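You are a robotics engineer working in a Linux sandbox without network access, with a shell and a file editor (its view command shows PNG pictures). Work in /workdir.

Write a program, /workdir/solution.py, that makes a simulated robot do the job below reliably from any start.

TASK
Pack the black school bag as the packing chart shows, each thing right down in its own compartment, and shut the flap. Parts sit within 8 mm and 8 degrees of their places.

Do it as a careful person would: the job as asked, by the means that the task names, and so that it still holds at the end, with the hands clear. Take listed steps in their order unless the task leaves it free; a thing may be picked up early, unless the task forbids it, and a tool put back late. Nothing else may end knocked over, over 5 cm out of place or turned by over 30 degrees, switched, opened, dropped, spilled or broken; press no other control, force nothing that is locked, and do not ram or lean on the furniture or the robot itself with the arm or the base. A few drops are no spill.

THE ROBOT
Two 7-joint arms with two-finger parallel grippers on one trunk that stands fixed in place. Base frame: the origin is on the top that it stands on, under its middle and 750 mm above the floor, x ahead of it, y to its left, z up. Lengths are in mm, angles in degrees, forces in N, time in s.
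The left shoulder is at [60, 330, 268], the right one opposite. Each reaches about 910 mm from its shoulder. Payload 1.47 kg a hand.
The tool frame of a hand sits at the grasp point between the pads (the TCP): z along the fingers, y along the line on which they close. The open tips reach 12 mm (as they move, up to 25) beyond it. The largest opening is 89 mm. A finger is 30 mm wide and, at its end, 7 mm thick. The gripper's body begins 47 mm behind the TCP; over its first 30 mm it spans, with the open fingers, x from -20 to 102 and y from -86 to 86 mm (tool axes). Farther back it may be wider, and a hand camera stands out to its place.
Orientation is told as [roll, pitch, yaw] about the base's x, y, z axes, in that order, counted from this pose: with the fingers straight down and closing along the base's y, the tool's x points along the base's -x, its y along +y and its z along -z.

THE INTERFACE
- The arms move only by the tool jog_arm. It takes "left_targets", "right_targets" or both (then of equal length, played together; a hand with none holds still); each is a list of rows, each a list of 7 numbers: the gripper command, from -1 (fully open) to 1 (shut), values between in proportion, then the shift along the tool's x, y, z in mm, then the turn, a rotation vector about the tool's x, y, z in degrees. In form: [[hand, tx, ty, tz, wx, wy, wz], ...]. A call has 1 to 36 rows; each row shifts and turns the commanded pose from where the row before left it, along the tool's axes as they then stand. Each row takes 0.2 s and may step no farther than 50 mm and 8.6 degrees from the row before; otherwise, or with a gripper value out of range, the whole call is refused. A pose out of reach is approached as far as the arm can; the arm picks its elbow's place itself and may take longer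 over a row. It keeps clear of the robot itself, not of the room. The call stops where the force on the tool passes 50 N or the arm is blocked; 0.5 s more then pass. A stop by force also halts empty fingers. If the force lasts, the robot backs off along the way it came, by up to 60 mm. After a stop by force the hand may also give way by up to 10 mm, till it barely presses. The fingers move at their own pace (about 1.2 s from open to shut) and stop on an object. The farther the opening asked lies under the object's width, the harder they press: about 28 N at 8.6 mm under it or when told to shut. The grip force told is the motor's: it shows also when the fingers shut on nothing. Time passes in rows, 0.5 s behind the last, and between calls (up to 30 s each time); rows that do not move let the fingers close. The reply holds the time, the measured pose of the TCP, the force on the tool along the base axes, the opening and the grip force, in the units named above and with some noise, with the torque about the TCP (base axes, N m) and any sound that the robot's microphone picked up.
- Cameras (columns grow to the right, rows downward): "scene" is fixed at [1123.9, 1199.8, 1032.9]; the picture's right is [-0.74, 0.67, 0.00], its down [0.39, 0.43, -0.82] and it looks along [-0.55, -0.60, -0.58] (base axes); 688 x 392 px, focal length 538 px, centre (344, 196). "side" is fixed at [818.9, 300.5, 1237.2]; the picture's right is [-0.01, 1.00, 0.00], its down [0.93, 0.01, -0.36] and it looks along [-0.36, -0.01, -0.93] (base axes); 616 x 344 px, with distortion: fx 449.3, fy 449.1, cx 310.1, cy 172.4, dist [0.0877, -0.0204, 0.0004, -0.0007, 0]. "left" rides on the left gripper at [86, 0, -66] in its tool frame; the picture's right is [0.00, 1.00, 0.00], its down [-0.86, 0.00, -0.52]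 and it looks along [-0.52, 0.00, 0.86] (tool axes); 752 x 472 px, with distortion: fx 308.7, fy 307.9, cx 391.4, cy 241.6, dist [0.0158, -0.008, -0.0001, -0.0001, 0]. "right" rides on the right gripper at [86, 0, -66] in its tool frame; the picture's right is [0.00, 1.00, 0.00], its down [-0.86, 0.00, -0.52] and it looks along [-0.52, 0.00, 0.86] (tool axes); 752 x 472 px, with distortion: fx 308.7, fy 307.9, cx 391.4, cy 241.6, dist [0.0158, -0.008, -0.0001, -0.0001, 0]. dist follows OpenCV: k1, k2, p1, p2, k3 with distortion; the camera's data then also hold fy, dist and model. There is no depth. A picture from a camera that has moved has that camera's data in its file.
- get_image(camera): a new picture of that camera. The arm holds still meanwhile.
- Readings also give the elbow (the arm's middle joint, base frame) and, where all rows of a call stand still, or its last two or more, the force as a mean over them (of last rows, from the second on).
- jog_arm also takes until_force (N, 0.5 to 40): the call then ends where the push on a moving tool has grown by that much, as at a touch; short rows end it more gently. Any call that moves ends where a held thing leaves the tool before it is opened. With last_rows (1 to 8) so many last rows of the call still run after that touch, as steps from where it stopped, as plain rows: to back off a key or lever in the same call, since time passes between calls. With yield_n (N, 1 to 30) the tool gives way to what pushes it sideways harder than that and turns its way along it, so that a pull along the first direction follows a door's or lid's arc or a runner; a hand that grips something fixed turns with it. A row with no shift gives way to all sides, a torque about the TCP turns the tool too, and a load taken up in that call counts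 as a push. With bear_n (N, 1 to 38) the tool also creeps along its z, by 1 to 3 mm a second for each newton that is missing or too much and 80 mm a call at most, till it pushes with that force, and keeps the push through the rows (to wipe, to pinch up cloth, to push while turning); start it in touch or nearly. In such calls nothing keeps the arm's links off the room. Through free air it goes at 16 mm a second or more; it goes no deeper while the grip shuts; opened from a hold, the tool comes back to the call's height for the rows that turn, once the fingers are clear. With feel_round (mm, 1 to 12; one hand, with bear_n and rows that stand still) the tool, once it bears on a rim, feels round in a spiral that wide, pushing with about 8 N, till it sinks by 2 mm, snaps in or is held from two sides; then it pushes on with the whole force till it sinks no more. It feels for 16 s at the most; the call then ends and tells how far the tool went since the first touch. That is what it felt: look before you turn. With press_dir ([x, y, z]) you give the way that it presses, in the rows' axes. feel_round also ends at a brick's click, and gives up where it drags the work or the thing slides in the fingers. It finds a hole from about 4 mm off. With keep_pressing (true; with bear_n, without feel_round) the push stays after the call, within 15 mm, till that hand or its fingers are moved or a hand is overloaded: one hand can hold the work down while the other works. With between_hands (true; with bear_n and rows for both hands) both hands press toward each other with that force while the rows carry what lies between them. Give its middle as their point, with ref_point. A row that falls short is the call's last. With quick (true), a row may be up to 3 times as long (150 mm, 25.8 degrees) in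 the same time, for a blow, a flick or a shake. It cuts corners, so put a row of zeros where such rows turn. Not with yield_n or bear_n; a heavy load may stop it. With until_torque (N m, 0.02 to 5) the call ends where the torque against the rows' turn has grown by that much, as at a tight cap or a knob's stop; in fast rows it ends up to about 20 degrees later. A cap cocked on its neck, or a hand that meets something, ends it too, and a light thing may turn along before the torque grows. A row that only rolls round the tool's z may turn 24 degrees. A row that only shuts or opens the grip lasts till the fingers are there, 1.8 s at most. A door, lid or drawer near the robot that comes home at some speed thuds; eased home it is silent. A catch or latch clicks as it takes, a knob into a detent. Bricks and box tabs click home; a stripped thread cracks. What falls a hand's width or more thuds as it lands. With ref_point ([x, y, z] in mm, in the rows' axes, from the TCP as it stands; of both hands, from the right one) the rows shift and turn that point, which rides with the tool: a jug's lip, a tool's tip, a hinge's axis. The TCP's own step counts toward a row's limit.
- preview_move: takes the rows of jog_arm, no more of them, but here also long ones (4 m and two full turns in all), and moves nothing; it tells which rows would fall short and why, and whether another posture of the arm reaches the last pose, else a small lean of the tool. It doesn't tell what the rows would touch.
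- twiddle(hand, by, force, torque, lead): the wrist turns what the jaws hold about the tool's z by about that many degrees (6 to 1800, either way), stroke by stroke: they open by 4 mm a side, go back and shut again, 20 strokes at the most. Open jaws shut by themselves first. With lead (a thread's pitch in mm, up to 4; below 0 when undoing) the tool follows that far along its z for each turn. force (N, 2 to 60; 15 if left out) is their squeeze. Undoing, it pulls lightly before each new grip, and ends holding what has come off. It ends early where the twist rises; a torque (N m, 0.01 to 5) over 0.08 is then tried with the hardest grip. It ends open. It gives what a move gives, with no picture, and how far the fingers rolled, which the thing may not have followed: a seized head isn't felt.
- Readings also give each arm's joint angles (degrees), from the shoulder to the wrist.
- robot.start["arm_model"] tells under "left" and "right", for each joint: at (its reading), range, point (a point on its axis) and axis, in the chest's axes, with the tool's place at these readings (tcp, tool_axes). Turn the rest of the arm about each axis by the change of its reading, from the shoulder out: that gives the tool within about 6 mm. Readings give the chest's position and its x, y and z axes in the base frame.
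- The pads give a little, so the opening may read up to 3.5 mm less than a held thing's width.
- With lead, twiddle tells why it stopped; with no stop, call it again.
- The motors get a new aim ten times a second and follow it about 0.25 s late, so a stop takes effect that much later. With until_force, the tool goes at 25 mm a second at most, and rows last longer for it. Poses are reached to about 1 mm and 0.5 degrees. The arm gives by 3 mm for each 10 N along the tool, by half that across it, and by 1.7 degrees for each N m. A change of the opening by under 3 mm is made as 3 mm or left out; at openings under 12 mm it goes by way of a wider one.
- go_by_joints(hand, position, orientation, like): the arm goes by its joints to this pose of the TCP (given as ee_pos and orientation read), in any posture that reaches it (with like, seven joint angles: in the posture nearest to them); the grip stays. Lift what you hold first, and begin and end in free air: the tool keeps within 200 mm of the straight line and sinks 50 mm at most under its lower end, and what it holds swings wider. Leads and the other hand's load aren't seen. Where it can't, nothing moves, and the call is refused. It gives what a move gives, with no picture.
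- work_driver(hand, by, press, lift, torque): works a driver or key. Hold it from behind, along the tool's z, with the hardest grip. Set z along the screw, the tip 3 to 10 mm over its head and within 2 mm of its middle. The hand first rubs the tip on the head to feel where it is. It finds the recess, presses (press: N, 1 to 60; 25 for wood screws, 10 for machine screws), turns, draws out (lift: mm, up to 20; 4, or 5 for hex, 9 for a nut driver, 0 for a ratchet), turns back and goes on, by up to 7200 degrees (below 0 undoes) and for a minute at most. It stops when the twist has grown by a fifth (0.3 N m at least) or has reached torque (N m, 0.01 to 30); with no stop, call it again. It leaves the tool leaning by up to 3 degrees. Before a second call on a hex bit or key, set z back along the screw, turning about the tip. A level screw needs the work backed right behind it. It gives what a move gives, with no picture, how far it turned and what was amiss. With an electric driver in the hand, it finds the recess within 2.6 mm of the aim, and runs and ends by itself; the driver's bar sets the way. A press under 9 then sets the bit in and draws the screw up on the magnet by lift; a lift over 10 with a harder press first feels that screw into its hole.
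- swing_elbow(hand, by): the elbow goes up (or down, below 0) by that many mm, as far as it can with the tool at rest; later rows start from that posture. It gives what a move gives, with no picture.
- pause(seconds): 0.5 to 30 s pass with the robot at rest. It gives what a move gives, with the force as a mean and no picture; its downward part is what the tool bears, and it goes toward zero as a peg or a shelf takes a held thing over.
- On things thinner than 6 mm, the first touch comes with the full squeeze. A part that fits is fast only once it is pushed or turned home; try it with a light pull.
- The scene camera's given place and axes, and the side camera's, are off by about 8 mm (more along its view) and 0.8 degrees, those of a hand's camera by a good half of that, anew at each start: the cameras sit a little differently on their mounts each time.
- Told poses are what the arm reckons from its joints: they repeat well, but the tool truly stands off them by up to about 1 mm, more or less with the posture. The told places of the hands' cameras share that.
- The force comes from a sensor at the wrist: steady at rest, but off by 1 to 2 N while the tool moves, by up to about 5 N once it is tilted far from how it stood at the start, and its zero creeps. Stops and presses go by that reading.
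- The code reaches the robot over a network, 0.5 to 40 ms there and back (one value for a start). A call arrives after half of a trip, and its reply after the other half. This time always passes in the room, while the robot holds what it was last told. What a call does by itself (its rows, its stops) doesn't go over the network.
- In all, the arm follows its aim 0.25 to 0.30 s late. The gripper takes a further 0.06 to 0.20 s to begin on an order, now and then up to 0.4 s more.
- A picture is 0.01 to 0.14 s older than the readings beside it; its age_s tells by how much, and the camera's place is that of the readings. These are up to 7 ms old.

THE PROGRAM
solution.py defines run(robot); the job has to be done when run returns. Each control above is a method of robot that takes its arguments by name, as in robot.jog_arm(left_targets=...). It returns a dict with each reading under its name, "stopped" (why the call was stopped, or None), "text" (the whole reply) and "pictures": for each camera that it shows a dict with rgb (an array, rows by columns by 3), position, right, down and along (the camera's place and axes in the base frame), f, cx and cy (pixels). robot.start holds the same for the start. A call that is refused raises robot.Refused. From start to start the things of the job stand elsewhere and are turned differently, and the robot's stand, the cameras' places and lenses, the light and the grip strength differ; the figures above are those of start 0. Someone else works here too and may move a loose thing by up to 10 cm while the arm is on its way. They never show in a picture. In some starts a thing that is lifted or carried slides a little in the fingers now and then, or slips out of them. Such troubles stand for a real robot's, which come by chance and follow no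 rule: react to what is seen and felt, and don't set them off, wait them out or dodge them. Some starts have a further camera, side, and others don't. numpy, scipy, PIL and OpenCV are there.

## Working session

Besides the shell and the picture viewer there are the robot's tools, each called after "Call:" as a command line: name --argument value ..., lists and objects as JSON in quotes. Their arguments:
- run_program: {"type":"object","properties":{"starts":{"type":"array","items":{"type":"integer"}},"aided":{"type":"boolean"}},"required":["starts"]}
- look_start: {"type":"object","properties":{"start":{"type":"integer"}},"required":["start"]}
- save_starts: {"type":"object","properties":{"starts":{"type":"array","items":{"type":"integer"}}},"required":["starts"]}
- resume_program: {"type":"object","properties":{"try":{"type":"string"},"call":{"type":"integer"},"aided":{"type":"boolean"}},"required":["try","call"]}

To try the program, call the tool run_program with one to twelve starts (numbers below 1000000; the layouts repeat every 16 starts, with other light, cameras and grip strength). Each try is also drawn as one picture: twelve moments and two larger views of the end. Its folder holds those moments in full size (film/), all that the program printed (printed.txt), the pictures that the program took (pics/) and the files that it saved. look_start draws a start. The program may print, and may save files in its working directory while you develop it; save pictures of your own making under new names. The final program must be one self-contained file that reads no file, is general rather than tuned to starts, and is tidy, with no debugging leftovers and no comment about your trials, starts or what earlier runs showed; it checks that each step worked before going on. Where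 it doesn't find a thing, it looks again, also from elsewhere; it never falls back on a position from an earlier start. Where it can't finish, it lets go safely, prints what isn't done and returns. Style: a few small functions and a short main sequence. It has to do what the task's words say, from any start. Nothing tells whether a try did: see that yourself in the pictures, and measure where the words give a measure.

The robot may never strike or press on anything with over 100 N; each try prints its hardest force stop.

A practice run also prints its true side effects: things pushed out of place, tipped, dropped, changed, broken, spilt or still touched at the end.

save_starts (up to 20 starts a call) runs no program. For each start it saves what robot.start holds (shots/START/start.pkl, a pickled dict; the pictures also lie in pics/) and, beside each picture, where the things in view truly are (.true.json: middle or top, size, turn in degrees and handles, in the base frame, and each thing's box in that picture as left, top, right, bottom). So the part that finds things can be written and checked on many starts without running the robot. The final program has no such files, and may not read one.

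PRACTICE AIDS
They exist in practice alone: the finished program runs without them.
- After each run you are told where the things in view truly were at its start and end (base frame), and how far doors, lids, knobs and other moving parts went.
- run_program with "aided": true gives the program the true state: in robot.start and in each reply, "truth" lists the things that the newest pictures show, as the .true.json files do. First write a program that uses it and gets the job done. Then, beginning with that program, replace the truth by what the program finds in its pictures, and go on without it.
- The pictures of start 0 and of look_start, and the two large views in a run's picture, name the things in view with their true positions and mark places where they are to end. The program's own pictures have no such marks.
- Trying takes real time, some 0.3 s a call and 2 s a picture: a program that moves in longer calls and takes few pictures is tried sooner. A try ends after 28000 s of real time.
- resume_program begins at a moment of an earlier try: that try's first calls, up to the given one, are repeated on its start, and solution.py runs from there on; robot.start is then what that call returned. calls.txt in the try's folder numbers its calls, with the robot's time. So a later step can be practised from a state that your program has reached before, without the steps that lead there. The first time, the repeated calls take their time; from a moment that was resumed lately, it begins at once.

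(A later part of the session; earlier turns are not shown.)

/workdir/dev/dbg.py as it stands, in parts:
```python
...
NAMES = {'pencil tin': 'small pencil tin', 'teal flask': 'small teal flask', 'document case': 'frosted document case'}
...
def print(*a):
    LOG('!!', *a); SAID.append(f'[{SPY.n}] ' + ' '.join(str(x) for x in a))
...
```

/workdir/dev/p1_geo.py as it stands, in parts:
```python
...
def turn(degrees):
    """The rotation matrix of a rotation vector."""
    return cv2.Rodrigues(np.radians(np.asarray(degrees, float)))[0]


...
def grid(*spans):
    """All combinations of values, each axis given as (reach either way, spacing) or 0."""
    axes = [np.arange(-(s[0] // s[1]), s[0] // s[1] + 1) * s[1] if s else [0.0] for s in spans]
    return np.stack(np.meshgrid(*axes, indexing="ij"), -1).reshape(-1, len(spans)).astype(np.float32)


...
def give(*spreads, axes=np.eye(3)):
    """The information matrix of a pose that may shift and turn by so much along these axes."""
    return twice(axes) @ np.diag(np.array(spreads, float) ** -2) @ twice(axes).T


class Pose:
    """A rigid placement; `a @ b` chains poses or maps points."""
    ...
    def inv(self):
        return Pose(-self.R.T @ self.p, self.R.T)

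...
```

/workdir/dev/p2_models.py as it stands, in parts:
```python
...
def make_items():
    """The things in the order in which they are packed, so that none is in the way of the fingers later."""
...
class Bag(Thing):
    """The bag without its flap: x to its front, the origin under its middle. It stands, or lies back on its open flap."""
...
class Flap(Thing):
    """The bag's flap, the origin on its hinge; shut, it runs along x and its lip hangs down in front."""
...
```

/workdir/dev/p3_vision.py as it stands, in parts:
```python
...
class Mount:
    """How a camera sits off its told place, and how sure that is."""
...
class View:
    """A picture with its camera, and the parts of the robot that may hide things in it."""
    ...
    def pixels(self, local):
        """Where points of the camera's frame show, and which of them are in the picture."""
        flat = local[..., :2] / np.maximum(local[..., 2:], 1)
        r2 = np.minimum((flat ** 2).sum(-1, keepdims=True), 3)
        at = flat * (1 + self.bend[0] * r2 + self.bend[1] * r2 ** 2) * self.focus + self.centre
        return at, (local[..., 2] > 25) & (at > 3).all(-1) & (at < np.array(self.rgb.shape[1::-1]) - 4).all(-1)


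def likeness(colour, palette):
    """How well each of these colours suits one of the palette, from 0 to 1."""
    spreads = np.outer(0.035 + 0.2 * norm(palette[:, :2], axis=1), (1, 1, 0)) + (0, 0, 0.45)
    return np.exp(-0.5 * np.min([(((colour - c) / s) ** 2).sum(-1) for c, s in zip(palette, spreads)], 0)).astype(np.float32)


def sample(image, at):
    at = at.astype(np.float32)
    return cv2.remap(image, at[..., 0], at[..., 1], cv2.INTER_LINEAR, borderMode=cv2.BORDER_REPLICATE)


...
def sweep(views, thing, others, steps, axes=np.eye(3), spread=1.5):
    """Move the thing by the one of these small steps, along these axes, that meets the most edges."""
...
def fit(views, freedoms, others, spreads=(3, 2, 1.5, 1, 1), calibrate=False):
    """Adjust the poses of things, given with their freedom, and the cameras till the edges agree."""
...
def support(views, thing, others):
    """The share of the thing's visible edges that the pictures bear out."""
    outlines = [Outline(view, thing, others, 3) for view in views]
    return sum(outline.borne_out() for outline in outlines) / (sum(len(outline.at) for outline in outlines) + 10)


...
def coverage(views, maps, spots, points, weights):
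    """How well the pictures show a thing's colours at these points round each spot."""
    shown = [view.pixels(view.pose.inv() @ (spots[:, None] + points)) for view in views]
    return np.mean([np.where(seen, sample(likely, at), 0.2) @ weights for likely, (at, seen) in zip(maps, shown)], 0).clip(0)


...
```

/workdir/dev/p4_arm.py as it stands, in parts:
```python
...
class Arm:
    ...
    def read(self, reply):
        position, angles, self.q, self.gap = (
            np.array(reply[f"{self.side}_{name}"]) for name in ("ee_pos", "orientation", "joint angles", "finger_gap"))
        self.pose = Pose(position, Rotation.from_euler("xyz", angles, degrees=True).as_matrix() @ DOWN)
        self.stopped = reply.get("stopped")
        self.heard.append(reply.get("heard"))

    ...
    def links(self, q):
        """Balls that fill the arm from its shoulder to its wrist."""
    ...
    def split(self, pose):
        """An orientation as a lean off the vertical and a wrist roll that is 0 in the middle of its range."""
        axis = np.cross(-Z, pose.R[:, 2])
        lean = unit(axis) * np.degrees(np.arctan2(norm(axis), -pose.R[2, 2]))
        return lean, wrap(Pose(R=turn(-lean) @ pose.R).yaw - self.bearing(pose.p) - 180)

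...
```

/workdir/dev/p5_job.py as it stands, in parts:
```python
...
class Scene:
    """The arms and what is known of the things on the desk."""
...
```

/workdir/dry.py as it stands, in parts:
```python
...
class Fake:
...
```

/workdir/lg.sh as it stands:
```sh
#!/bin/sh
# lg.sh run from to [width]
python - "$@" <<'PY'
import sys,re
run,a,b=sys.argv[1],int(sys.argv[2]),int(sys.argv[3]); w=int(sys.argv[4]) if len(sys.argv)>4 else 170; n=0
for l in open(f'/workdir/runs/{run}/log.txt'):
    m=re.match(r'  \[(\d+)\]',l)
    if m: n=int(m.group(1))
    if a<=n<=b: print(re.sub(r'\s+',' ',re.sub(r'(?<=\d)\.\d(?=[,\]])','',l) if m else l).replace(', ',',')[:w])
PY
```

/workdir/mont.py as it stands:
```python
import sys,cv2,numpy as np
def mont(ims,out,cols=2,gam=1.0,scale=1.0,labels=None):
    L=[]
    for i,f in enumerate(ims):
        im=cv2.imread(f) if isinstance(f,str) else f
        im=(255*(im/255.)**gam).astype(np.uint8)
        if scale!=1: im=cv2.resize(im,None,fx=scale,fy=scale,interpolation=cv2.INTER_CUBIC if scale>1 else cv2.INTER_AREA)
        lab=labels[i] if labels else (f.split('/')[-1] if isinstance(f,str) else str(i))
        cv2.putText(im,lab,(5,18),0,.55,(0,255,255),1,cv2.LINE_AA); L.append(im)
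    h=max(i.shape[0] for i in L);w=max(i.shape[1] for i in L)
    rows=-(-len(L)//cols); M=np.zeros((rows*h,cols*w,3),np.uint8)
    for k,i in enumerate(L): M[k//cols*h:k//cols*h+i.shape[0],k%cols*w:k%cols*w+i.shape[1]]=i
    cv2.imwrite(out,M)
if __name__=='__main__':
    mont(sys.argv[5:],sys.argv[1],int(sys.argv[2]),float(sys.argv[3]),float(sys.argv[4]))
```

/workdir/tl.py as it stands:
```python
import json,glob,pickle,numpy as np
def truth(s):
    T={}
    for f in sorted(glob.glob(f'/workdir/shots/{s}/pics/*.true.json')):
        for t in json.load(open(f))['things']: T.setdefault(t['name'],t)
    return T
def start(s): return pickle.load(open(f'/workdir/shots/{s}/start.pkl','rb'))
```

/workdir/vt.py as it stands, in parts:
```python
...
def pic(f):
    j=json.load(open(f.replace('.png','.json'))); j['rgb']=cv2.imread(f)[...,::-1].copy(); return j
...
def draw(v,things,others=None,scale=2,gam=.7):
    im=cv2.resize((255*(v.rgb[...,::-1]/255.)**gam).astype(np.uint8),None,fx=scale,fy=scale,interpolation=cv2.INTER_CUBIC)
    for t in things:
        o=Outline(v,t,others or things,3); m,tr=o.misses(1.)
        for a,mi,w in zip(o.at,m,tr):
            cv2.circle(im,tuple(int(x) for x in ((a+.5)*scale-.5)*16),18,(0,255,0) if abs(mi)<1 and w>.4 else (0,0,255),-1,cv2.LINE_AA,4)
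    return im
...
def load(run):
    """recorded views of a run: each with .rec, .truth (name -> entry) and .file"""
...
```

```bash
cd /workdir && ./lg.sh 022_start39 150 158 170 | grep -v follow; ./lg.sh 022_start39 172 188 150 | grep -v "follow\|T small"; echo; ./lg.sh 022_start33 218 234 150 | grep -v "follow"; grep -h -B4 "left the tool" runs/021_start{59,61}/log.txt | cut -c1-170
```

```text
 [150] 272.2 jog_ R [463,-104,214] [-0,14,-78] F[0,-0,-0] gap 44.4/0 q[24,-2,-1,123,16,57,-87] 
 [152] 275.0 jog_ R [463,-104,167] [-0,14,-78] F[0,-0,0] gap 44.4/0 q[24,1,0,127,19,50,-90] 
 [153] 276.4 jog_ R [464,-104,167] [-0,14,-78] F[1,-0,0] gap 24.0/28 q[24,1,0,127,19,50,-90] 
 T small pencil tin -> [464.0,-100.0,88.0] 102.0 0 
 [154] 277.6 jog_ R [463,-104,226] [-0,14,-78] F[0,-0,-0] gap 0.0/10 q[24,-3,-1,122,16,60,-87] ['stopped in row 4 (right hand): the held thing left the tool; the commande
 [155] 279.0 jog_ R [463,-104,226] [-0,14,-78] F[0,-0,-0] gap 32.0/0 q[24,-3,-1,122,16,60,-87] 
 [156] 280.3 jog_ R [466,-119,284] [-0,14,-78] F[0,-0,-0] gap 32.0/0 q[22,-6,-2,115,15,69,-86] 
 [157] 281.7 jog_ R [466,-119,399] [-0,14,-78] F[0,-0,-0] gap 32.0/0 q[22,-5,-2,96,14,88,-82] 
!! pack: the pencil tin is not in the fingers 
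 [158] 283.3 jog_ R [466,-119,400] [-0,14,-78] F[0,-0,-0] gap 88.8/0 q[22,-5,-2,96,14,88,-82] 
 [174] 309.5 jog_ R [393,247,355] [-0,14,-91] F[0,-0,-1] gap 24.0/28 q[44,33,24,56,-6,80,-26] 
 [175] 312.2 jog_ R [393,247,301] [-0,14,-91] F[0,-0,-1] gap 24.0/28 q[42,31,24,69,-5,69,-26] 
regard pencil tin slide [ 0.3 -0.7 -0.1 0.4 -0.1 -0.1] err [-1.1 -2.3 -2. ] yaw 88.0 tilt 0 bag err [ 0.5 0.4 -0. ] yaw 89.0 tilt 0 
 [178] 314.0 jog_ R [392,248,293] [-0,14,-91] F[0,-0,-1] gap 24.0/28 q[42,31,24,70,-5,68,-26] 
 [179] 316.7 jog_ R [393,248,273] [-0,14,-91] F[0,-0,-1] gap 24.0/27 q[41,31,24,73,-5,65,-26] ['stopped in row 11 (right hand): the force on the tool 
lower pencil tin False [ -1.2 0.8 103.8 0.2 0.1 0.1] err [ 0.1 -2.3 -2.2] yaw 88.0 tilt 0 
 [180] 319.2 jog_ R [392,249,363] [-0,14,-91] F[0,-0,-1] gap 24.0/28 q[45,35,23,52,-6,82,-25] 
regard pencil tin slide [-0.1 1. 0.7 0.2 -0.2 -0.1] err [-1. -1.1 -2.2] yaw 88.0 tilt 0 bag err [ 0.5 0.4 -0. ] yaw 89.0 tilt 0 
 [183] 320.9 jog_ R [393,248,354] [-0,13,-91] F[0,-0,-1] gap 24.0/28 q[45,35,23,54,-7,81,-25] 
 [184] 323.6 jog_ R [394,249,299] [-0,13,-91] F[0,-0,-1] gap 24.0/28 q[42,32,24,67,-6,71,-26] 
regard pencil tin slide [ 0.4 -0.1 0.2 0.1 0.1 -0. ] err [-0.2 -1. -1.8] yaw 88.0 tilt 1 bag err [ 0.5 0.4 -0. ] yaw 89.0 tilt 0 
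 [187] 325.4 jog_ R [394,249,290] [-0,13,-91] F[0,-0,-1] gap 24.0/28 q[42,32,24,69,-6,69,-26] 
 [188] 328.7 jog_ R [393,248,255] [-0,13,-91] F[0,-0,-1] gap 24.0/27 q[41,32,24,75,-6,64,-26] 

 [220] 374.2 jog_ R [329,182,345] [0,0,-91] F[1,0,-4] gap 16.8/23 q[50,22,17,69,-7,89,-22] 
 T beige reading book -> [330.0,183.0,213.0] 88.0 1 
 [221] 377.0 jog_ R [328,183,291] [0,0,-91] F[0,0,-4] gap 16.8/23 q[49,21,18,80,-6,79,-22] 
regard beige reading book slide [-0.2 0.3 0.2 0.2 -0. 0.1] err [-0.1 -0.5 -1.7] yaw 88.0 tilt 1 bag err [ 0.5 0.2 -0. ] yaw 88.0 tilt 0 
 T beige reading book -> [330.0,182.0,205.0] 88.0 1 
 [224] 378.7 jog_ R [329,182,283] [0,0,-92] F[1,0,-4] gap 16.8/23 q[49,21,17,82,-6,78,-22] 
 T beige reading book -> [330.0,183.0,186.0] 88.0 1 
 [225] 381.3 jog_ R [328,183,265] [0,0,-92] F[1,0,-4] gap 16.8/23 q[48,21,17,84,-7,75,-21] ['stopped in row 10 (right hand): the force on the tool cha
lower beige reading book False [ 1.1 1.3 104.1 -0. -0.3 -0. ] err [ 0. -0.5 -0.9] yaw 88.0 tilt 1 
 T beige reading book -> [330.0,182.0,276.0] 88.0 1 
 [226] 383.6 jog_ R [329,183,355] [0,0,-92] F[0,0,-4] gap 16.8/23 q[50,23,18,66,-7,91,-22] 
regard beige reading book slide [ 0.4 -0.1 0.3 -0. -0. -0.1] err [ 1.2 -0.2 -0.7] yaw 88.0 tilt 1 bag err [ 0.5 0.2 -0. ] yaw 88.0 tilt 0 
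 T beige reading book -> [328.0,181.0,267.0] 88.0 0 
 [229] 385.5 jog_ R [328,181,345] [-0,0,-92] F[1,0,-4] gap 16.8/23 q[49,22,18,69,-6,89,-22] 
 T beige reading book -> [328.0,181.0,212.0] 88.0 0 
 [230] 388.2 jog_ R [328,182,291] [-0,0,-92] F[0,0,-4] gap 16.8/23 q[48,21,18,80,-6,80,-22] 
regard beige reading book slide [-0.2 0.2 -0.5 0.1 0.1 0.1] err [ 0.8 0.2 -1.1] yaw 88.0 tilt 0 bag err [ 0.5 0.2 -0. ] yaw 88.0 tilt 0 
 T beige reading book -> [329.0,181.0,205.0] 88.0 0 
 [233] 390.1 jog_ R [328,182,284] [-0,0,-92] F[0,0,-4] gap 16.8/23 q[48,21,18,81,-6,79,-22] 
 T beige reading book -> [328.0,181.0,171.0] 88.0 0 
 [234] 393.4 jog_ R [328,181,250] [-0,0,-92] F[1,0,-4] gap 16.8/23 q[48,21,18,86,-7,73,-21] 
 T beige reading book -> [328.0,181.0,101.0] 88.0 0 
  [146] 275.7 jog_ R [474.4, -119.4, 215.9] [-0.8, 14.0, -85.0] F[-0.2, -0.5, -0.2] gap 44.5 q[23, -2, -2, 123, 16, 57, -82] 
follow take pencil tin 0.54 [ 472.7 -115.5   85.4] [0.3 0.7 5.4] ['147:0.54'] err [-1.3 -0.5 -2.6] yaw 95.0 tilt 0
  [148] 278.4 jog_ R [473.8, -121.1, 170.1] [-0.5, 14.8, -84.9] F[-0.2, -0.4, -0.6] gap 44.5 q[23, 1, -2, 128, 19, 49, -86] 
  [149] 279.8 jog_ R [474.0, -121.1, 170.1] [-0.5, 14.8, -84.9] F[-0.1, -0.6, -0.2] gap 24.2 q[23, 1, -2, 128, 19, 49, -86] 
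  [150] 281.0 jog_ R [473.8, -120.6, 230.8] [-0.3, 14.8, -84.9] F[-0.1, -0.8, -0.1] gap 0.0 q[23, -4, -2, 123, 17, 59, -83] ['stopped in row 4 (right hand): the held thin
--
  [147] 313.3 jog_ R [473.2, -107.8, 214.3] [0.1, 13.8, -74.8] F[0.5, 0.8, 0.3] gap 43.5 q[24, -1, -1, 121, 16, 59, -91] 
follow take pencil tin 0.78 [ 471.7 -102.4   84.5] [ 0.1 -0.1 15.5] ['148:0.78'] err [-1.3 -1.4 -3.5] yaw 106.0 tilt 0
  [149] 316.1 jog_ R [472.9, -107.6, 167.9] [0.1, 13.8, -74.8] F[0.2, 0.6, 0.3] gap 43.5 q[24, 3, -1, 125, 18, 52, -93] 
  [150] 317.4 jog_ R [473.1, -107.6, 168.0] [0.0, 13.8, -74.4] F[0.1, 0.2, 0.3] gap 24.0 q[24, 3, -1, 125, 18, 52, -94] 
  [151] 318.8 jog_ R [472.8, -108.0, 227.2] [0.1, 13.8, -74.4] F[0.2, 0.2, -0.1] gap 0.0 q[23, -1, -1, 120, 16, 61, -91] ['stopped in row 4 (right hand): the held thing l
```

```bash
cd /workdir && cat > dr.py <<'E'
exec(open('vt.py').read())
import re
def drops(runs=None):
    for d in sorted(glob.glob('runs/021_*')):
        run=d[5:]
        if runs and int(run.split('start')[1]) not in runs: continue
        V=load(run); G={}
        for v in V:
            if 'insert' in v.rec['stack'] and 'look' in v.rec['stack']: G.setdefault(v.rec['call']//1,v)
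        calls=sorted(G); groups=[]
        for c in calls:
            if groups and c-groups[-1][-1].rec['call']<5: groups[-1].append(G[c])
            else: groups.append([G[c]])
        names=re.findall(r'DROP (\w+)',open(d+'/log.txt').read())
        for g,n in zip(groups,names): yield run,n,g
def scene_of(v,name):
    bag=Bag(); items=make_items(); flap=Flap(bag)
    for t in [bag]+items: t.pose=Pose(*v.rec['poses'][t.name]) if t.name in v.rec['poses'] else None
    it=[t for t in items if t.name.startswith(name)][0]
    return [bag,flap]+items,it
if __name__=='__main__':
    ims=[];L=[]
    for run,n,g in drops():
        if n in sys.argv[1:]:
            for v in (g[0],g[1],g[-1]): ims.append(v.file); L.append(run[-2:]+' '+n)
    mont(ims,'/tmp/m.png',6,.8,.42,L); print(len(ims))
E
timeout 200 python dr.py white pencil docume green beige
```

```text
36
```

View /tmp/m.png

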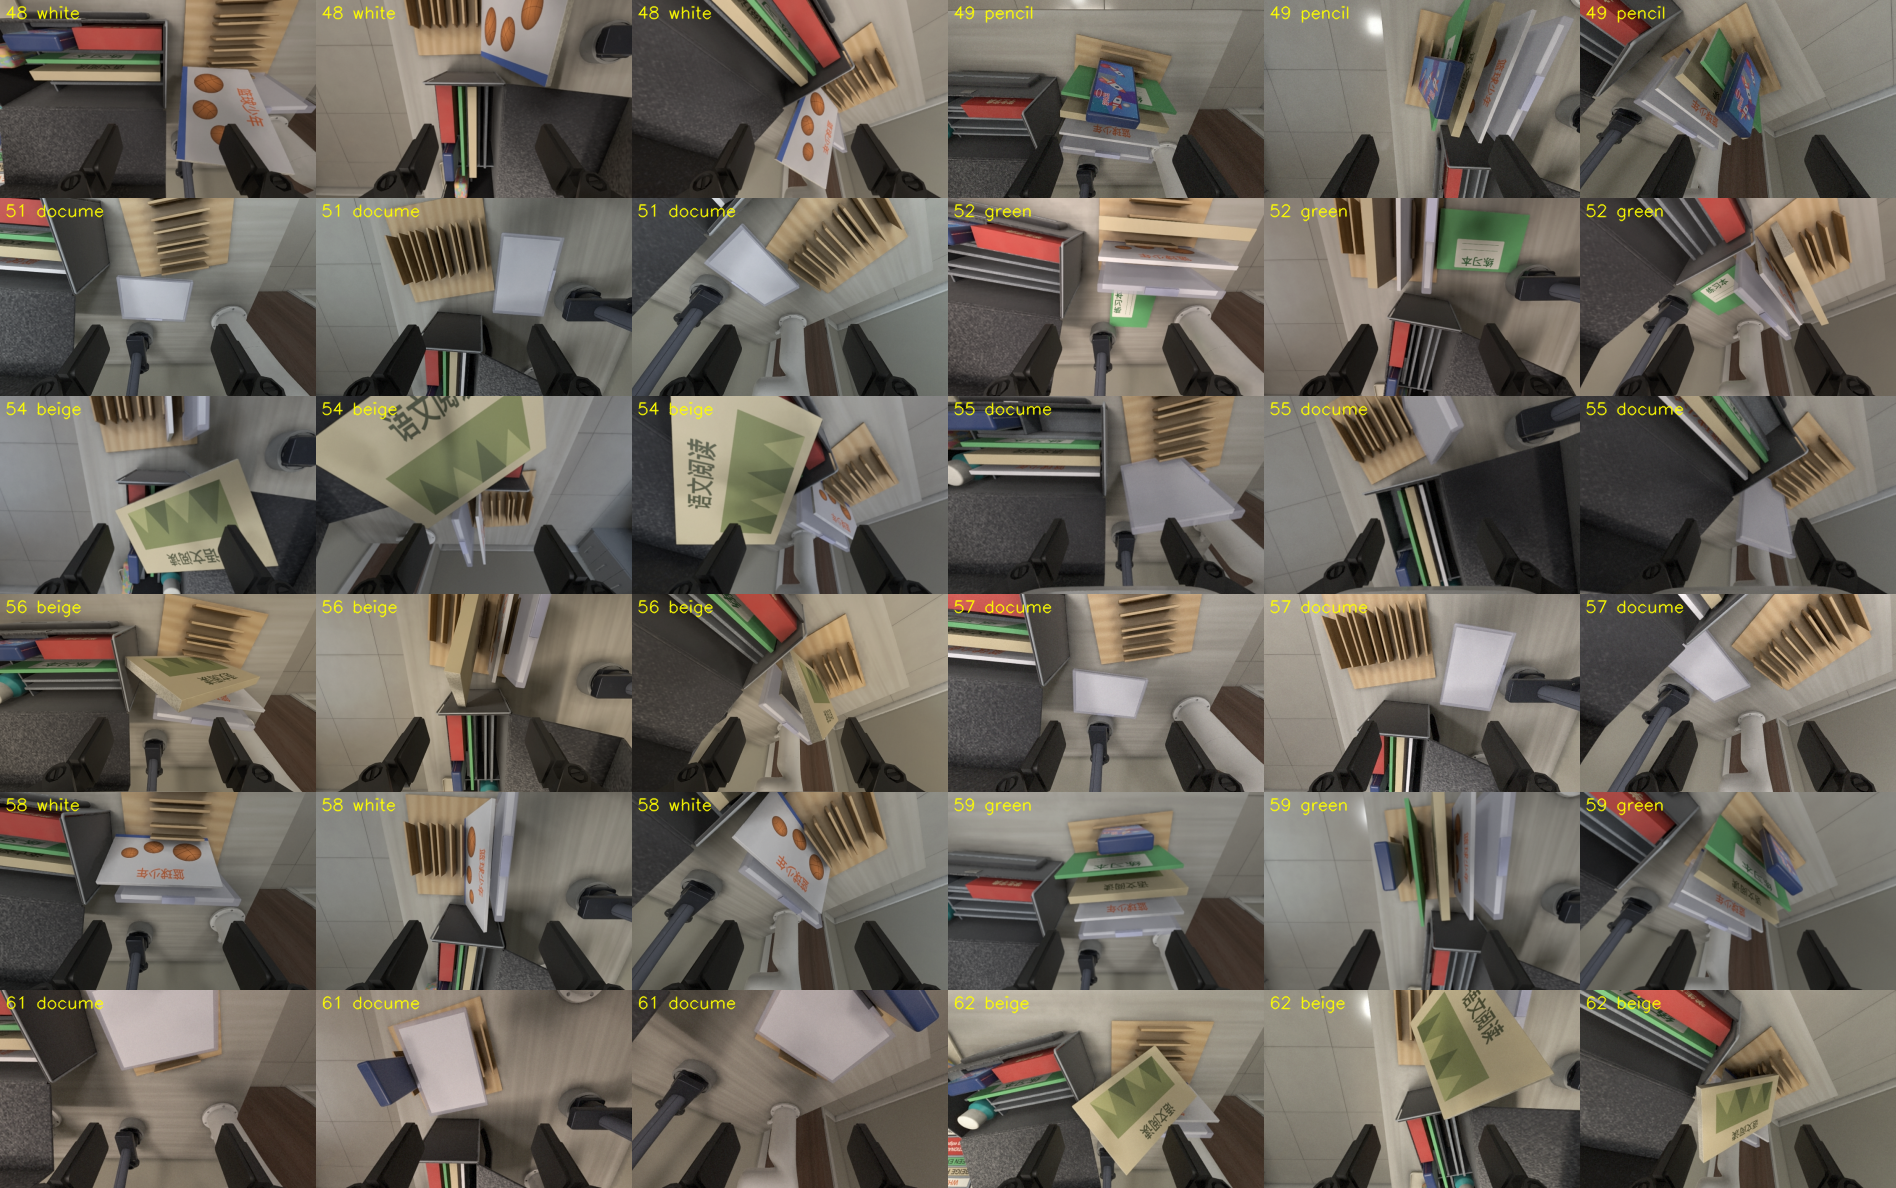

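```bash
cd /workdir && cat > tu.py <<'E'
import sys; ARG=sys.argv[1:]; sys.argv=['x']
exec(open('dr.py').read().split("if __name__")[0])
def tumbles(views, maps, thing, count=3000):
    """Poses at any height and slant where the thing's colours end along its rim, bred from random ones."""
    spots = grid((240, 15), (600, 15), (110, 15)) + (320, 200, 120)
    widened = [cv2.dilate(likely, np.ones((31, 31))) for likely in maps]
    spots = spots[np.argsort(-coverage(views, widened, spots, np.zeros((1, 3)), [1]))[:1500]]
    rim = grid(0, (1, 0.25), (1, 0.25)); rim = rim[abs(rim).max(1) == 1]
    half = thing.size / 2
    def score(p, R, margin):
        points = np.vstack([rim * (half - margin), rim * (half + margin + half[0])])
        world = p[:, None] + points @ R.as_matrix().swapaxes(1, 2)
        total = 0
        for view, likely in zip(views, maps):
            at, seen = view.pixels(view.pose.inv() @ world)
            within, beyond = np.split(np.where(seen, sample(likely, at), 0.2), 2, 1)
            total = total + (within * (1 - 0.6 * beyond)).mean(1)
        return total / len(views)
    rng = np.random.default_rng(0)
    p, R = rng.choice(spots, count).astype(float), Rotation.random(count, rng)
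    for reach in (30, 24, 18, 14, 10, 7, 5, 3):
        margin = 3 + reach / 3
        best = score(p, R, margin)
        for _ in range(2 + 20 // reach):
            q, S = p + rng.normal(0, reach / 2, p.shape), Rotation.from_rotvec(rng.normal(0, reach / 3, p.shape), degrees=True) * R
            new = score(q, S, margin); up = new > best
            p[up], R[up], best[up] = q[up], S[up], new[up]
        keep = np.argsort(-best)[:int(len(p) * 0.6)]
        p, R, best = p[keep], R[keep], best[keep]
    while len(p):
        yield Pose(p[0], R[0].as_matrix()), best[0]
        far = (norm(p - p[0], axis=1) > 20) | (abs(R.as_matrix()[:, :, 0] @ R[0].as_matrix()[:, 0]) < .97) | (abs(R.as_matrix()[:, :, 2] @ R[0].as_matrix()[:, 2]) < .97)
        if not far.any(): return
        p, R, best = p[far], R[far], best[far]
ims=[];L=[]
for run,n,g in drops():
    if n not in ARG[1:] and run[-2:] not in ARG[1:]: continue
    V=[v.get() for v in g[:int(ARG[0])]]; things,it=scene_of(g[-1],n); T=g[-1].truth[NAMES.get(it.name,it.name)]
    t0=time.time(); maps=[likeness(v.colour,it.telling) for v in V]; res=[]
    for pose,sc in islice(tumbles(V,maps,it),4):
        it.pose=pose; e0=norm(pose.p-T['centre'])
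        sweep(V,it,things,grid(*[(10,5)]*3,*[(5,2.5)]*3),spread=2.5)
        sweep(V,it,things,grid(*[(4,2)]*3,*[(2,1)]*3))
        fit(V,{it:give(5,5,5,3,3,3)},things)
        res.append((support(V,it,things),sc,e0,norm(it.pose.p-T['centre']),it.pose))
    b=max(res,key=lambda r:r[0]); it.pose=b[-1]
    print(run[-2:],n,len(V),' '.join('%.2f/%.2f/%.0f/%.0f'%r[:4] for r in res),'tilt %.0f vs %d'%(np.degrees(np.arccos(abs(it.pose.R[2,2]))),T['tilt']),'t%.0f'%(time.time()-t0))
    for v in V[:2]: ims.append(draw(v,[it],things,1)); L.append(run[-2:])
mont(ims,'/tmp/m.png',6,1,.42,L)
E
OMP_NUM_THREADS=1 timeout 500 python tu.py 4 white pencil docume green beige red
```

```text
Traceback (most recent call last):
  File "/workdir/tu.py", line 40, in <module>
    for pose,sc in islice(tumbles(V,maps,it),4):
                   ~~~~~~^^^^^^^^^^^^^^^^^^^^^^
  File "/workdir/tu.py", line 7, in tumbles
    spots = spots[np.argsort(-coverage(views, widened, spots, np.zeros((1, 3)), [1]))[:1500]]
                              ~~~~~~~~^^^^^^^^^^^^^^^^^^^^^^^^^^^^^^^^^^^^^^^^^^^^^^
  File "<string>", line 206, in coverage
  File "<string>", line 51, in sample
cv2.error: OpenCV(4.12.0) /io/opencv/modules/imgproc/src/imgwarp.cpp:1713: error: (-215:Assertion failed) dst.cols < SHRT_MAX && dst.rows < SHRT_MAX && src.cols < SHRT_MAX && src.rows < SHRT_MAX in function 'remap'
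```

```bash
cd /workdir && sed -i 's/spots = grid((240, 15), (600, 15), (110, 15))/spots = grid((240, 18), (600, 18), (110, 18))/' tu.py && OMP_NUM_THREADS=1 timeout 500 python tu.py 4 white pencil docume green beige red
```

```text
48 white 4 0.23/0.46/58/58 0.30/0.41/156/155 0.29/0.39/119/120 0.35/0.39/276/275 tilt 39 vs 83 t2
49 pencil 4 0.37/0.32/28/23 0.46/0.31/22/24 0.44/0.31/65/67 0.40/0.31/21/32 tilt 11 vs 13 t2
51 docume 4 0.86/0.65/8/3 0.29/0.56/80/62 0.28/0.55/74/72 0.21/0.55/22/16 tilt 89 vs 90 t4
52 green 4 0.33/0.40/54/54 0.41/0.39/41/31 0.22/0.39/33/30 0.25/0.38/46/44 tilt 89 vs 90 t2
54 beige 3 0.00/0.36/272/272 0.18/0.33/229/227 0.18/0.33/265/260 0.31/0.32/204/207 tilt 72 vs 79 t1
55 red 4 0.49/0.40/250/258 0.36/0.39/246/242 0.88/0.39/15/3 0.40/0.39/244/248 tilt 85 vs 95 t1
55 docume 4 0.14/0.46/54/54 0.67/0.45/9/2 0.41/0.45/20/5 0.15/0.44/158/139 tilt 90 vs 90 t4
56 beige 4 0.27/0.35/41/44 0.17/0.32/65/68 0.32/0.30/26/29 0.24/0.30/84/82 tilt 48 vs 37 t2
57 docume 4 0.84/0.64/10/2 0.44/0.61/15/11 0.47/0.58/14/10 0.30/0.58/7/8 tilt 89 vs 90 t4
58 white 4 0.31/0.50/45/30 0.26/0.43/17/10 0.25/0.43/22/31 0.29/0.42/59/43 tilt 13 vs 20 t2
59 green 4 0.60/0.35/35/43 0.41/0.28/41/31 0.24/0.26/49/40 0.27/0.26/158/160 tilt 90 vs 0 t2
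61 docume 4 0.31/0.55/27/22 0.22/0.55/103/103 0.72/0.53/20/3 0.19/0.52/52/48 tilt 90 vs 90 t3
62 beige 4 0.31/0.45/36/34 0.42/0.43/97/86 0.20/0.42/55/60 0.32/0.41/31/19 tilt 45 vs 63 t2
```

```bash
cd /workdir && python - <<'E'
s=open('tu.py').read()
a=s.index('def tumbles'); b=s.index('ims=[]')
new='''def borders(view, likely):
    """For 16 directions, where a straight edge faces that way with the thing's colours behind it."""
    maps = []
    for angle in np.arange(16) * np.pi / 8:
        c, s = np.cos(angle), np.sin(angle)
        across, along = (norm(a * view.slopes[0] + b * view.slopes[1], axis=2) / 3 ** 0.5 for a, b in ((c, s), (-s, c)))
        crisp = (across - 2 * along).clip(0) ** 2
        within, beyond = (np.roll(likely, (round(k * s), round(k * c)), (0, 1)) for k in (4, -4))
        stroke = cv2.line(np.zeros((17, 17), np.float32), (round(8 - 8 * s), round(8 + 8 * c)), (round(8 + 8 * s), round(8 - 8 * c)), 1)
        edges = cv2.dilate((crisp / (crisp + 1.0) * within ** 0.5 * (1 - 0.8 * beyond)).astype(np.float32), np.ones((3, 3)))
        maps.append(cv2.filter2D(edges, -1, stroke / stroke.sum())[::2, ::2] ** 2)
    return maps
def tumbles(views, maps, thing, count=N):
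    """Poses at any height and slant where the thing's colours end along its rim, bred from random ones."""
    spots = grid((240, 18), (600, 18), (110, 18)) + (320, 200, 120)
    widened = [cv2.dilate(likely, np.ones((31, 31))) for likely in maps]
    spots = spots[np.argsort(-coverage(views, widened, spots, np.zeros((1, 3)), [1]))[:1500]]
    if NEAR: spots = spots[norm(spots - views[0].aim, axis=1) < 220]
    sharp = [borders(view, likely) for view, likely in zip(views, maps)]
    half = thing.size / 2
    corners = np.array([(0, 1, 1), (0, -1, 1), (0, -1, -1), (0, 1, -1)]) * half
    part = np.linspace(0.08, 0.92, 6)[:, None]
    def score(p, R, tables):
        M = R.as_matrix().swapaxes(1, 2); total = 0
        for view, table in zip(views, tables):
            eye = ((view.pose.p - p)[:, None] @ M.swapaxes(1, 2))                    # n,1,3
            a, b = corners, np.roll(corners, -1, 0); mid = (a + b) / 2
            side = -np.sign(eye[..., :1]) * np.sign(((eye - mid) * mid).sum(-1, keepdims=True)) * X * half[0]
            pts = (a[:, None] + part * (b - a)[:, None]) + side[:, :, None]           # n,4,6,3
            at, seen = view.pixels(view.pose.inv() @ (p[:, None] + pts.reshape(len(p), -1, 3) @ M))
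            at = at.reshape(len(p), 4, 6, 2); way = (at[:, :, -1] - at[:, :, 0]) * np.sign(eye[..., :1])
            k = np.rint(np.arctan2(way[..., 0], -way[..., 1]) * 8 / np.pi).astype(int) % 16
            ij = (at / 2 + 0.5).astype(int) * seen.reshape(len(p), 4, 6, 1)
            value = np.where(seen.reshape(len(p), 4, 6), table[k[..., None], ij[..., 1], ij[..., 0]], 0.1)
            total = total + (value.mean(2) * np.minimum(1, norm(way, axis=2) / 50)).mean(1)
        return total / len(views)
    rng = np.random.default_rng(0)
    p, R = rng.choice(spots, count).astype(float), Rotation.random(count, rng)
    for reach in (30, 22, 16, 11, 8, 5, 3):
        size = 2 * int(reach * 0.3) + 1
        tables = [np.array([cv2.GaussianBlur(cv2.dilate(m, np.ones((size, size))), (0, 0), size / 3) for m in ms]) for ms in sharp]
        best = score(p, R, tables)
        for _ in range(3 + 50 // reach):
            q, S = p + rng.normal(0, reach / 2.5, p.shape), Rotation.from_rotvec(rng.normal(0, reach / 4, p.shape), degrees=True) * R
            new = score(q, S, tables); up = new > best
            p[up], R[up], best[up] = q[up], S[up], new[up]
        keep = np.argsort(-best)[:int(len(p) * 0.5)]
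        p, R, best = p[keep], R[keep], best[keep]
    while len(p):
        yield Pose(p[0], R[0].as_matrix()), best[0]
        far = (norm(p - p[0], axis=1) > 20) | (abs(R.as_matrix()[:, :, 0] @ R[0].as_matrix()[:, 0]) < .97) | (abs(R.as_matrix()[:, :, 2] @ R[0].as_matrix()[:, 2]) < .97)
        if not far.any(): return
        p, R, best = p[far], R[far], best[far]
'''
s=s[:a]+'import os; N=int(os.environ.get("N",8000)); NEAR=1\n'+new+s[b:]
s=s.replace("    t0=time.time();","    V[0].aim=Pose(*g[-1].rec['poses'][it.name]).p\n    t0=time.time();")
open('tu.py','w').write(s)
E
OMP_NUM_THREADS=1 timeout 550 python tu.py 4 white pencil docume green beige red
```

```text
48 white 4 0.60/0.46/12/12 0.40/0.32/58/58 0.40/0.31/62/60 0.40/0.29/35/29 tilt 83 vs 83 t6
49 pencil 4 0.74/0.31/5/2 0.50/0.25/28/21 0.44/0.21/27/24 0.39/0.19/99/110 tilt 13 vs 13 t5
51 docume 4 0.86/0.68/5/3 0.62/0.43/20/20 0.67/0.42/26/11 0.31/0.35/56/48 tilt 89 vs 90 t9
52 green 4 0.91/0.44/9/3 0.71/0.34/23/5 0.50/0.29/63/58 0.35/0.29/73/77 tilt 90 vs 90 t8
54 beige 3 0.23/0.27/119/124 0.27/0.27/121/127 0.21/0.26/155/148 0.21/0.26/164/153 tilt 73 vs 79 t5
55 red 4 0.88/0.29/6/3 0.88/0.28/7/3 0.48/0.28/19/11 0.87/0.25/11/2 tilt 85 vs 95 t6
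55 docume 4 0.67/0.36/3/2 0.40/0.23/42/31 0.29/0.23/46/42 0.39/0.23/24/15 tilt 90 vs 90 t7
56 beige 4 0.80/0.25/5/2 0.50/0.20/28/28 0.28/0.18/189/194 0.29/0.18/153/157 tilt 37 vs 37 t6
57 docume 4 0.84/0.56/5/2 0.84/0.37/16/2 0.63/0.32/23/9 0.85/0.30/19/2 tilt 89 vs 90 t7
58 white 4 0.70/0.53/4/2 0.48/0.41/26/22 0.39/0.31/68/62 0.33/0.28/51/55 tilt 19 vs 20 t6
59 green 4 0.70/0.50/8/7 0.65/0.45/51/50 0.57/0.42/73/75 0.47/0.41/45/40 tilt 5 vs 0 t6
61 docume 4 0.71/0.45/3/3 0.38/0.33/45/45 0.28/0.32/55/47 0.43/0.29/10/9 tilt 90 vs 90 t9
62 beige 4 0.81/0.51/3/2 0.43/0.30/8/7 0.55/0.29/3/4 0.42/0.27/59/58 tilt 63 vs 63 t8
```

```bash
cd /workdir && cat > ch.py <<'E'
exec(open('vt.py').read())
ims=[]
for n in range(16):
    f=f'shots/{n}/pics/000_scene.png'; v=View(pic(f),Mount(),None); im=cv2.imread(f)
    for x0,col in ((215,(0,0,255)),(150,(0,255,0))):
        P=Pose((x0,440,0),turn(-26*Y))@np.array([(0,0,0),(0,500,0),(0,500,322),(0,0,322)])
        at,_=v.pixels(v.pose.inv()@P); cv2.polylines(im,[at.round().astype(np.int32)],True,col,1)
    c=v.pixels(v.pose.inv()@np.array([[130,650,120.]]))[0][0].astype(int)
    im=cv2.copyMakeBorder(im,200,200,200,200,0); ims.append(im[c[1]+90:c[1]+320,c[0]+50:c[0]+350])
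mont(ims,'/tmp/m.png',4,1,1.2)
E
timeout 200 python ch.py
```

```text
(no output)
```

View /tmp/m.png

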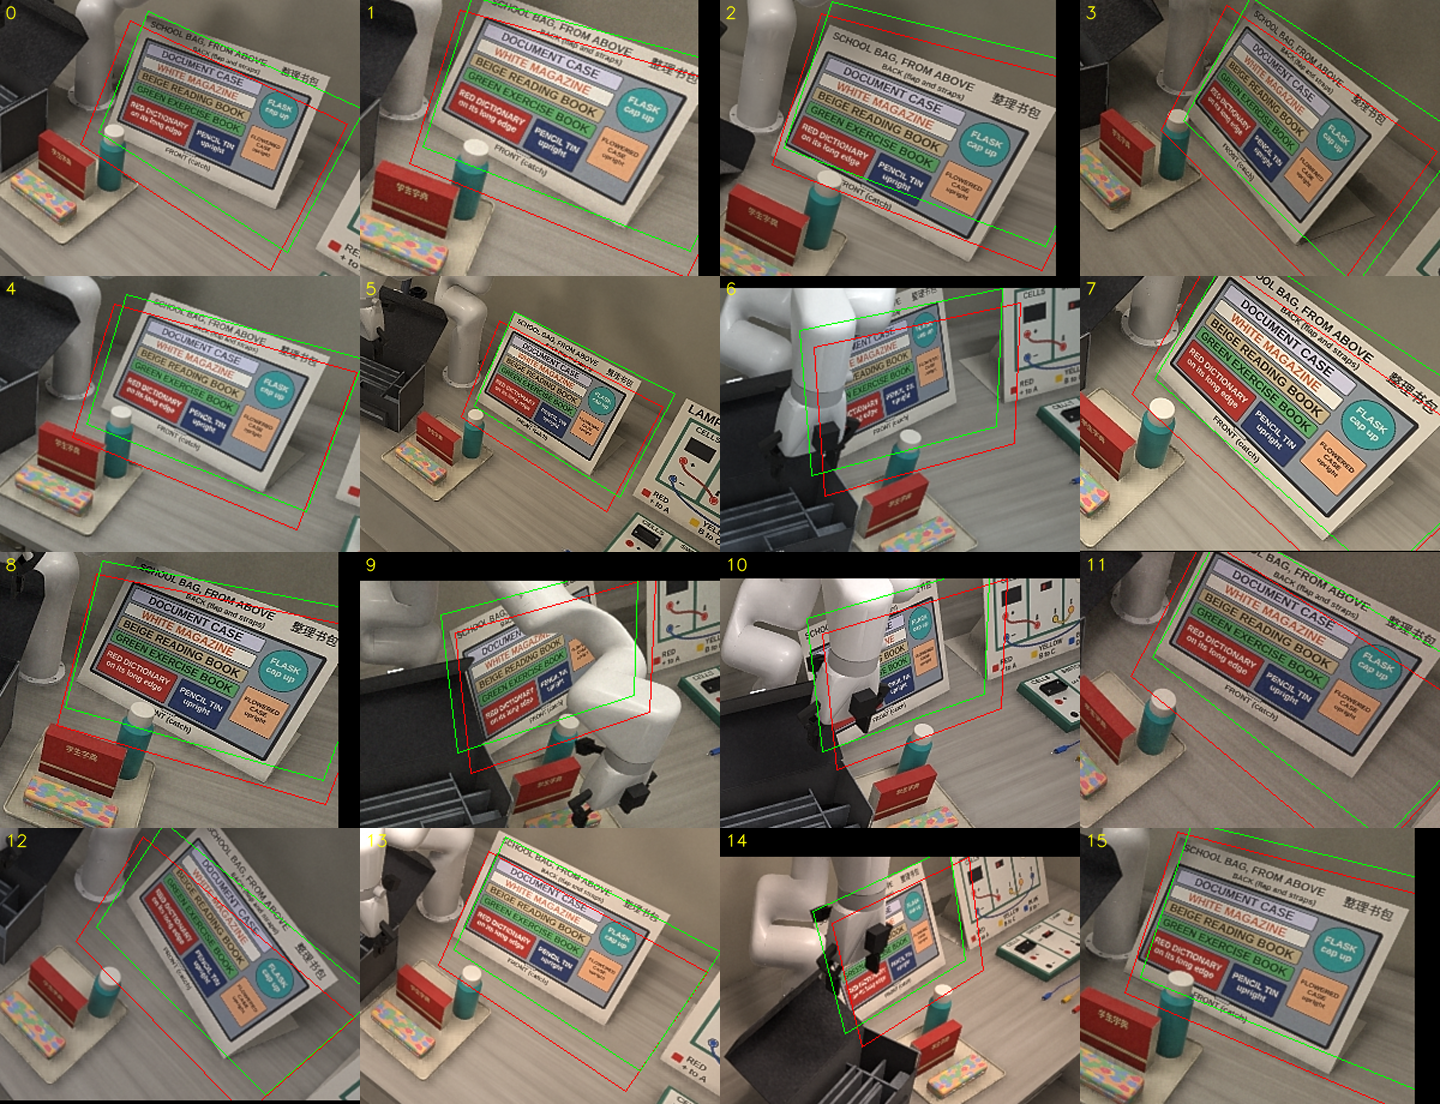

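```bash
cd /workdir && cp solution.py /tmp/keep.py && cat > solution.py <<'E'
def run(robot):
    print(robot.start['left_joint angles'])
    for c in ('scene','right','side'):
        try: robot.get_image(camera=c)
        except Exception as e: print(e)
E
sed -n '107,111p' runs/021_start62/calls.txt
```

```text
107 228.4 s jog_arm
108 229.6 s jog_arm
109 230.8 s jog_arm
110 232.3 s jog_arm
111 233.5 s jog_arm
```

Call:
resume_program --try "021_start62" --call 109 --aided true

```text
start 62: the program ran to its end; ended at 231 s after 3 calls; force stops 0; side effects: sb flap is still touched; picture: runs/023_start62/film.png
truly, at the start (base frame, mm): school bag middle [359.0, 199.0, 87.0], turned 103.0 degrees; frosted document case middle [278.0, -139.0, 89.0], turned 90.0 degrees; white magazine middle [326.0, -139.0, 86.0], turned 90.0 degrees; beige reading book middle [374.0, -139.0, 83.0], turned 90.0 degrees; green exercise book middle [422.0, -140.0, 80.0], turned 90.0 degrees; red dictionary middle [347.0, 509.0, 54.0], turned 86.0 degrees; small pencil tin middle [470.0, -140.0, 88.0], turned 90.0 degrees; small teal flask middle [287.0, 586.0, 82.0], turned 86.0 degrees; flowered pencil case middle [427.0, 512.0, 20.0], turned 176.0 degrees; school bag flap middle [225.0, 167.0, 240.0], turned to 150.0 degrees (shut 0.0, open 150.0); book rack middle [374.0, -139.0, 28.0], turned 90.0 degrees; school things tray middle [363.0, 523.0, 6.0], turned 86.0 degrees
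truly, at the end (base frame, mm): school bag middle [359.0, 199.0, 87.0], turned 103.0 degrees; frosted document case middle [278.0, -139.0, 89.0], turned 90.0 degrees; white magazine middle [326.0, -139.0, 86.0], turned 90.0 degrees; beige reading book middle [374.0, -139.0, 83.0], turned 90.0 degrees; green exercise book middle [422.0, -140.0, 80.0], turned 90.0 degrees; red dictionary middle [431.0, 137.0, 90.0], turned 104.0 degrees; small pencil tin middle [470.0, -140.0, 88.0], turned 90.0 degrees; small teal flask middle [307.0, 308.0, 84.0], turned -157.0 degrees; flowered pencil case middle [431.0, 557.0, 83.0], turned -135.0 degrees; school things tray middle [363.0, 523.0, 6.0], turned 86.0 degrees; school bag flap middle [225.0, 167.0, 240.0], turned to 150.0 degrees (shut 0.0, open 150.0); book rack middle [374.0, -139.0, 28.0], turned 90.0 degrees
truly, parts that move: school bag flap turns from 0 (shut) to 150 (open) degrees: 150 at the start, 150 to 150 on the way, 150 at the end
[-2.9, 37.2, 3.6, 90.7, -44.5, 107.4, -34.8]
```

```bash
cd /workdir && cp /tmp/keep.py solution.py; ls runs/023_start62/pics | tr '\n' ' '; timeout 200 python - <<'E'
import sys; sys.argv=['x']
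exec(open('dry.py').read().split("if __name__")[0])
import glob,json
from mont import mont
R=Fake(14); sc=Scene(R); sc.bag.pose=Pose((359,199,0),turn(Z*13))
L=sc.left.links(np.array([-2.9,37.2,3.6,90.7,-44.5,107.4,-34.8]))
print(sc.left.points[0], L[:11,[0,1,2,15]].round())
print('flap corners', (sc.flap.pose@np.array([(147,155,0),(147,155,-80),(0,155,0)])).round())
ims=[]
for f in sorted(glob.glob('runs/023_start62/pics/00[1-9]*.png')):
    j=json.load(open(f.replace('.png','.json'))); j['rgb']=cv2.imread(f)[...,::-1].copy(); v=View(j,Mount(),None)
    k=3; im=cv2.resize(cv2.imread(f),None,fx=k,fy=k,interpolation=cv2.INTER_CUBIC); im=(255*(im/255.)**.7).astype(np.uint8)
    for b in L[:11]:
        loc=v.pose.inv()@b[:3]; at,_=v.pixels(loc[None]); cv2.circle(im,tuple(int(x) for x in at[0]*k),int(k*b[15]*v.focus[0]/loc[2]),(0,255,0),1)
    c=(v.pixels((v.pose.inv()@np.array([130,320,320.]))[None])[0][0]*k).astype(int)
    im=cv2.copyMakeBorder(im,400,400,400,400,0); ims.append(im[c[1]+50:c[1]+750,c[0]+100:c[0]+700])
mont(ims,'/tmp/m.png',3)
E
```

```text
134_scene.json 134_scene.png 135_right.json 135_right.png 136_side.json 136_side.png [ 60. 330. 268.] [[ 85. 338. 250.  45.]
 [ 64. 245. 268.  57.]
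 [ 62. 290. 268.  58.]
 [ 88. 246. 300.  55.]
 [111. 252. 330.  62.]
 [132. 289. 360.  58.]
 [ 93. 332. 312.  54.]
 [126. 333. 356.  54.]
 [157. 335. 396.  58.]
 [190. 337. 439.  52.]
 [217. 338. 475.  48.]]
flap corners [[143. 308. 250.]
 [182. 317. 320.]
 [267. 337. 177.]]Traceback (most recent call last):
  File "<stdin>", line 17, in <module>
  File "/workdir/mont.py", line 10, in mont
    h=max(i.shape[0] for i in L);w=max(i.shape[1] for i in L)
ValueError: max() iterable argument is empty
```

View /tmp/m.png

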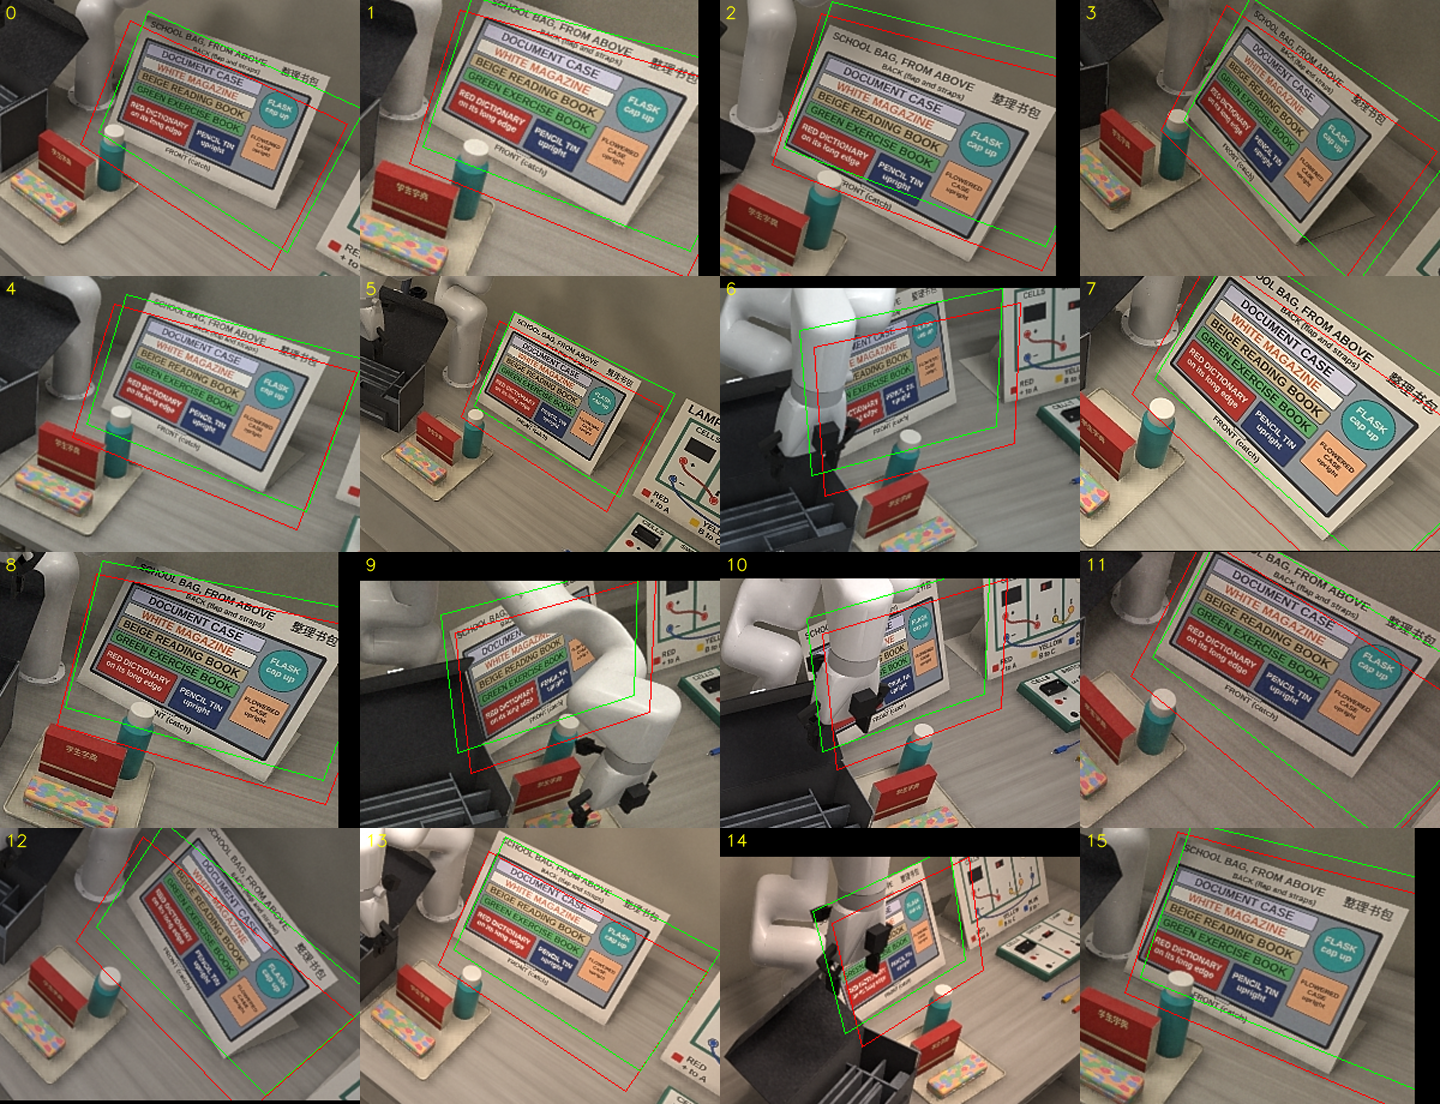

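```bash
cd /workdir && timeout 200 python - <<'E'
import sys; sys.argv=['x']
exec(open('dry.py').read().split("if __name__")[0])
import glob,json
from mont import mont
R=Fake(14); sc=Scene(R); sc.bag.pose=Pose((359,199,0),turn(Z*13))
L=sc.left.links(np.array([-2.9,37.2,3.6,90.7,-44.5,107.4,-34.8]))
ims=[]
for f in sorted(glob.glob('runs/023_start62/pics/1*.png')):
    j=json.load(open(f.replace('.png','.json'))); j['rgb']=cv2.imread(f)[...,::-1].copy(); v=View(j,Mount(),None)
    k=3; im=cv2.resize(cv2.imread(f),None,fx=k,fy=k,interpolation=cv2.INTER_CUBIC); im=(255*(im/255.)**.7).astype(np.uint8)
    for b in L[:11]:
        loc=v.pose.inv()@b[:3]; at,_=v.pixels(loc[None]); cv2.circle(im,tuple(int(x) for x in at[0]*k),int(k*b[15]*v.focus[0]/loc[2]),(0,255,0),1)
    c=(v.pixels((v.pose.inv()@np.array([130,320,320.]))[None])[0][0]*k).astype(int)
    im=cv2.copyMakeBorder(im,400,400,400,400,0); ims.append(im[max(0,c[1]+100):c[1]+700,c[0]+150:c[0]+650])
mont(ims,'/tmp/m.png',3)
E
```

```text
(no output)
```

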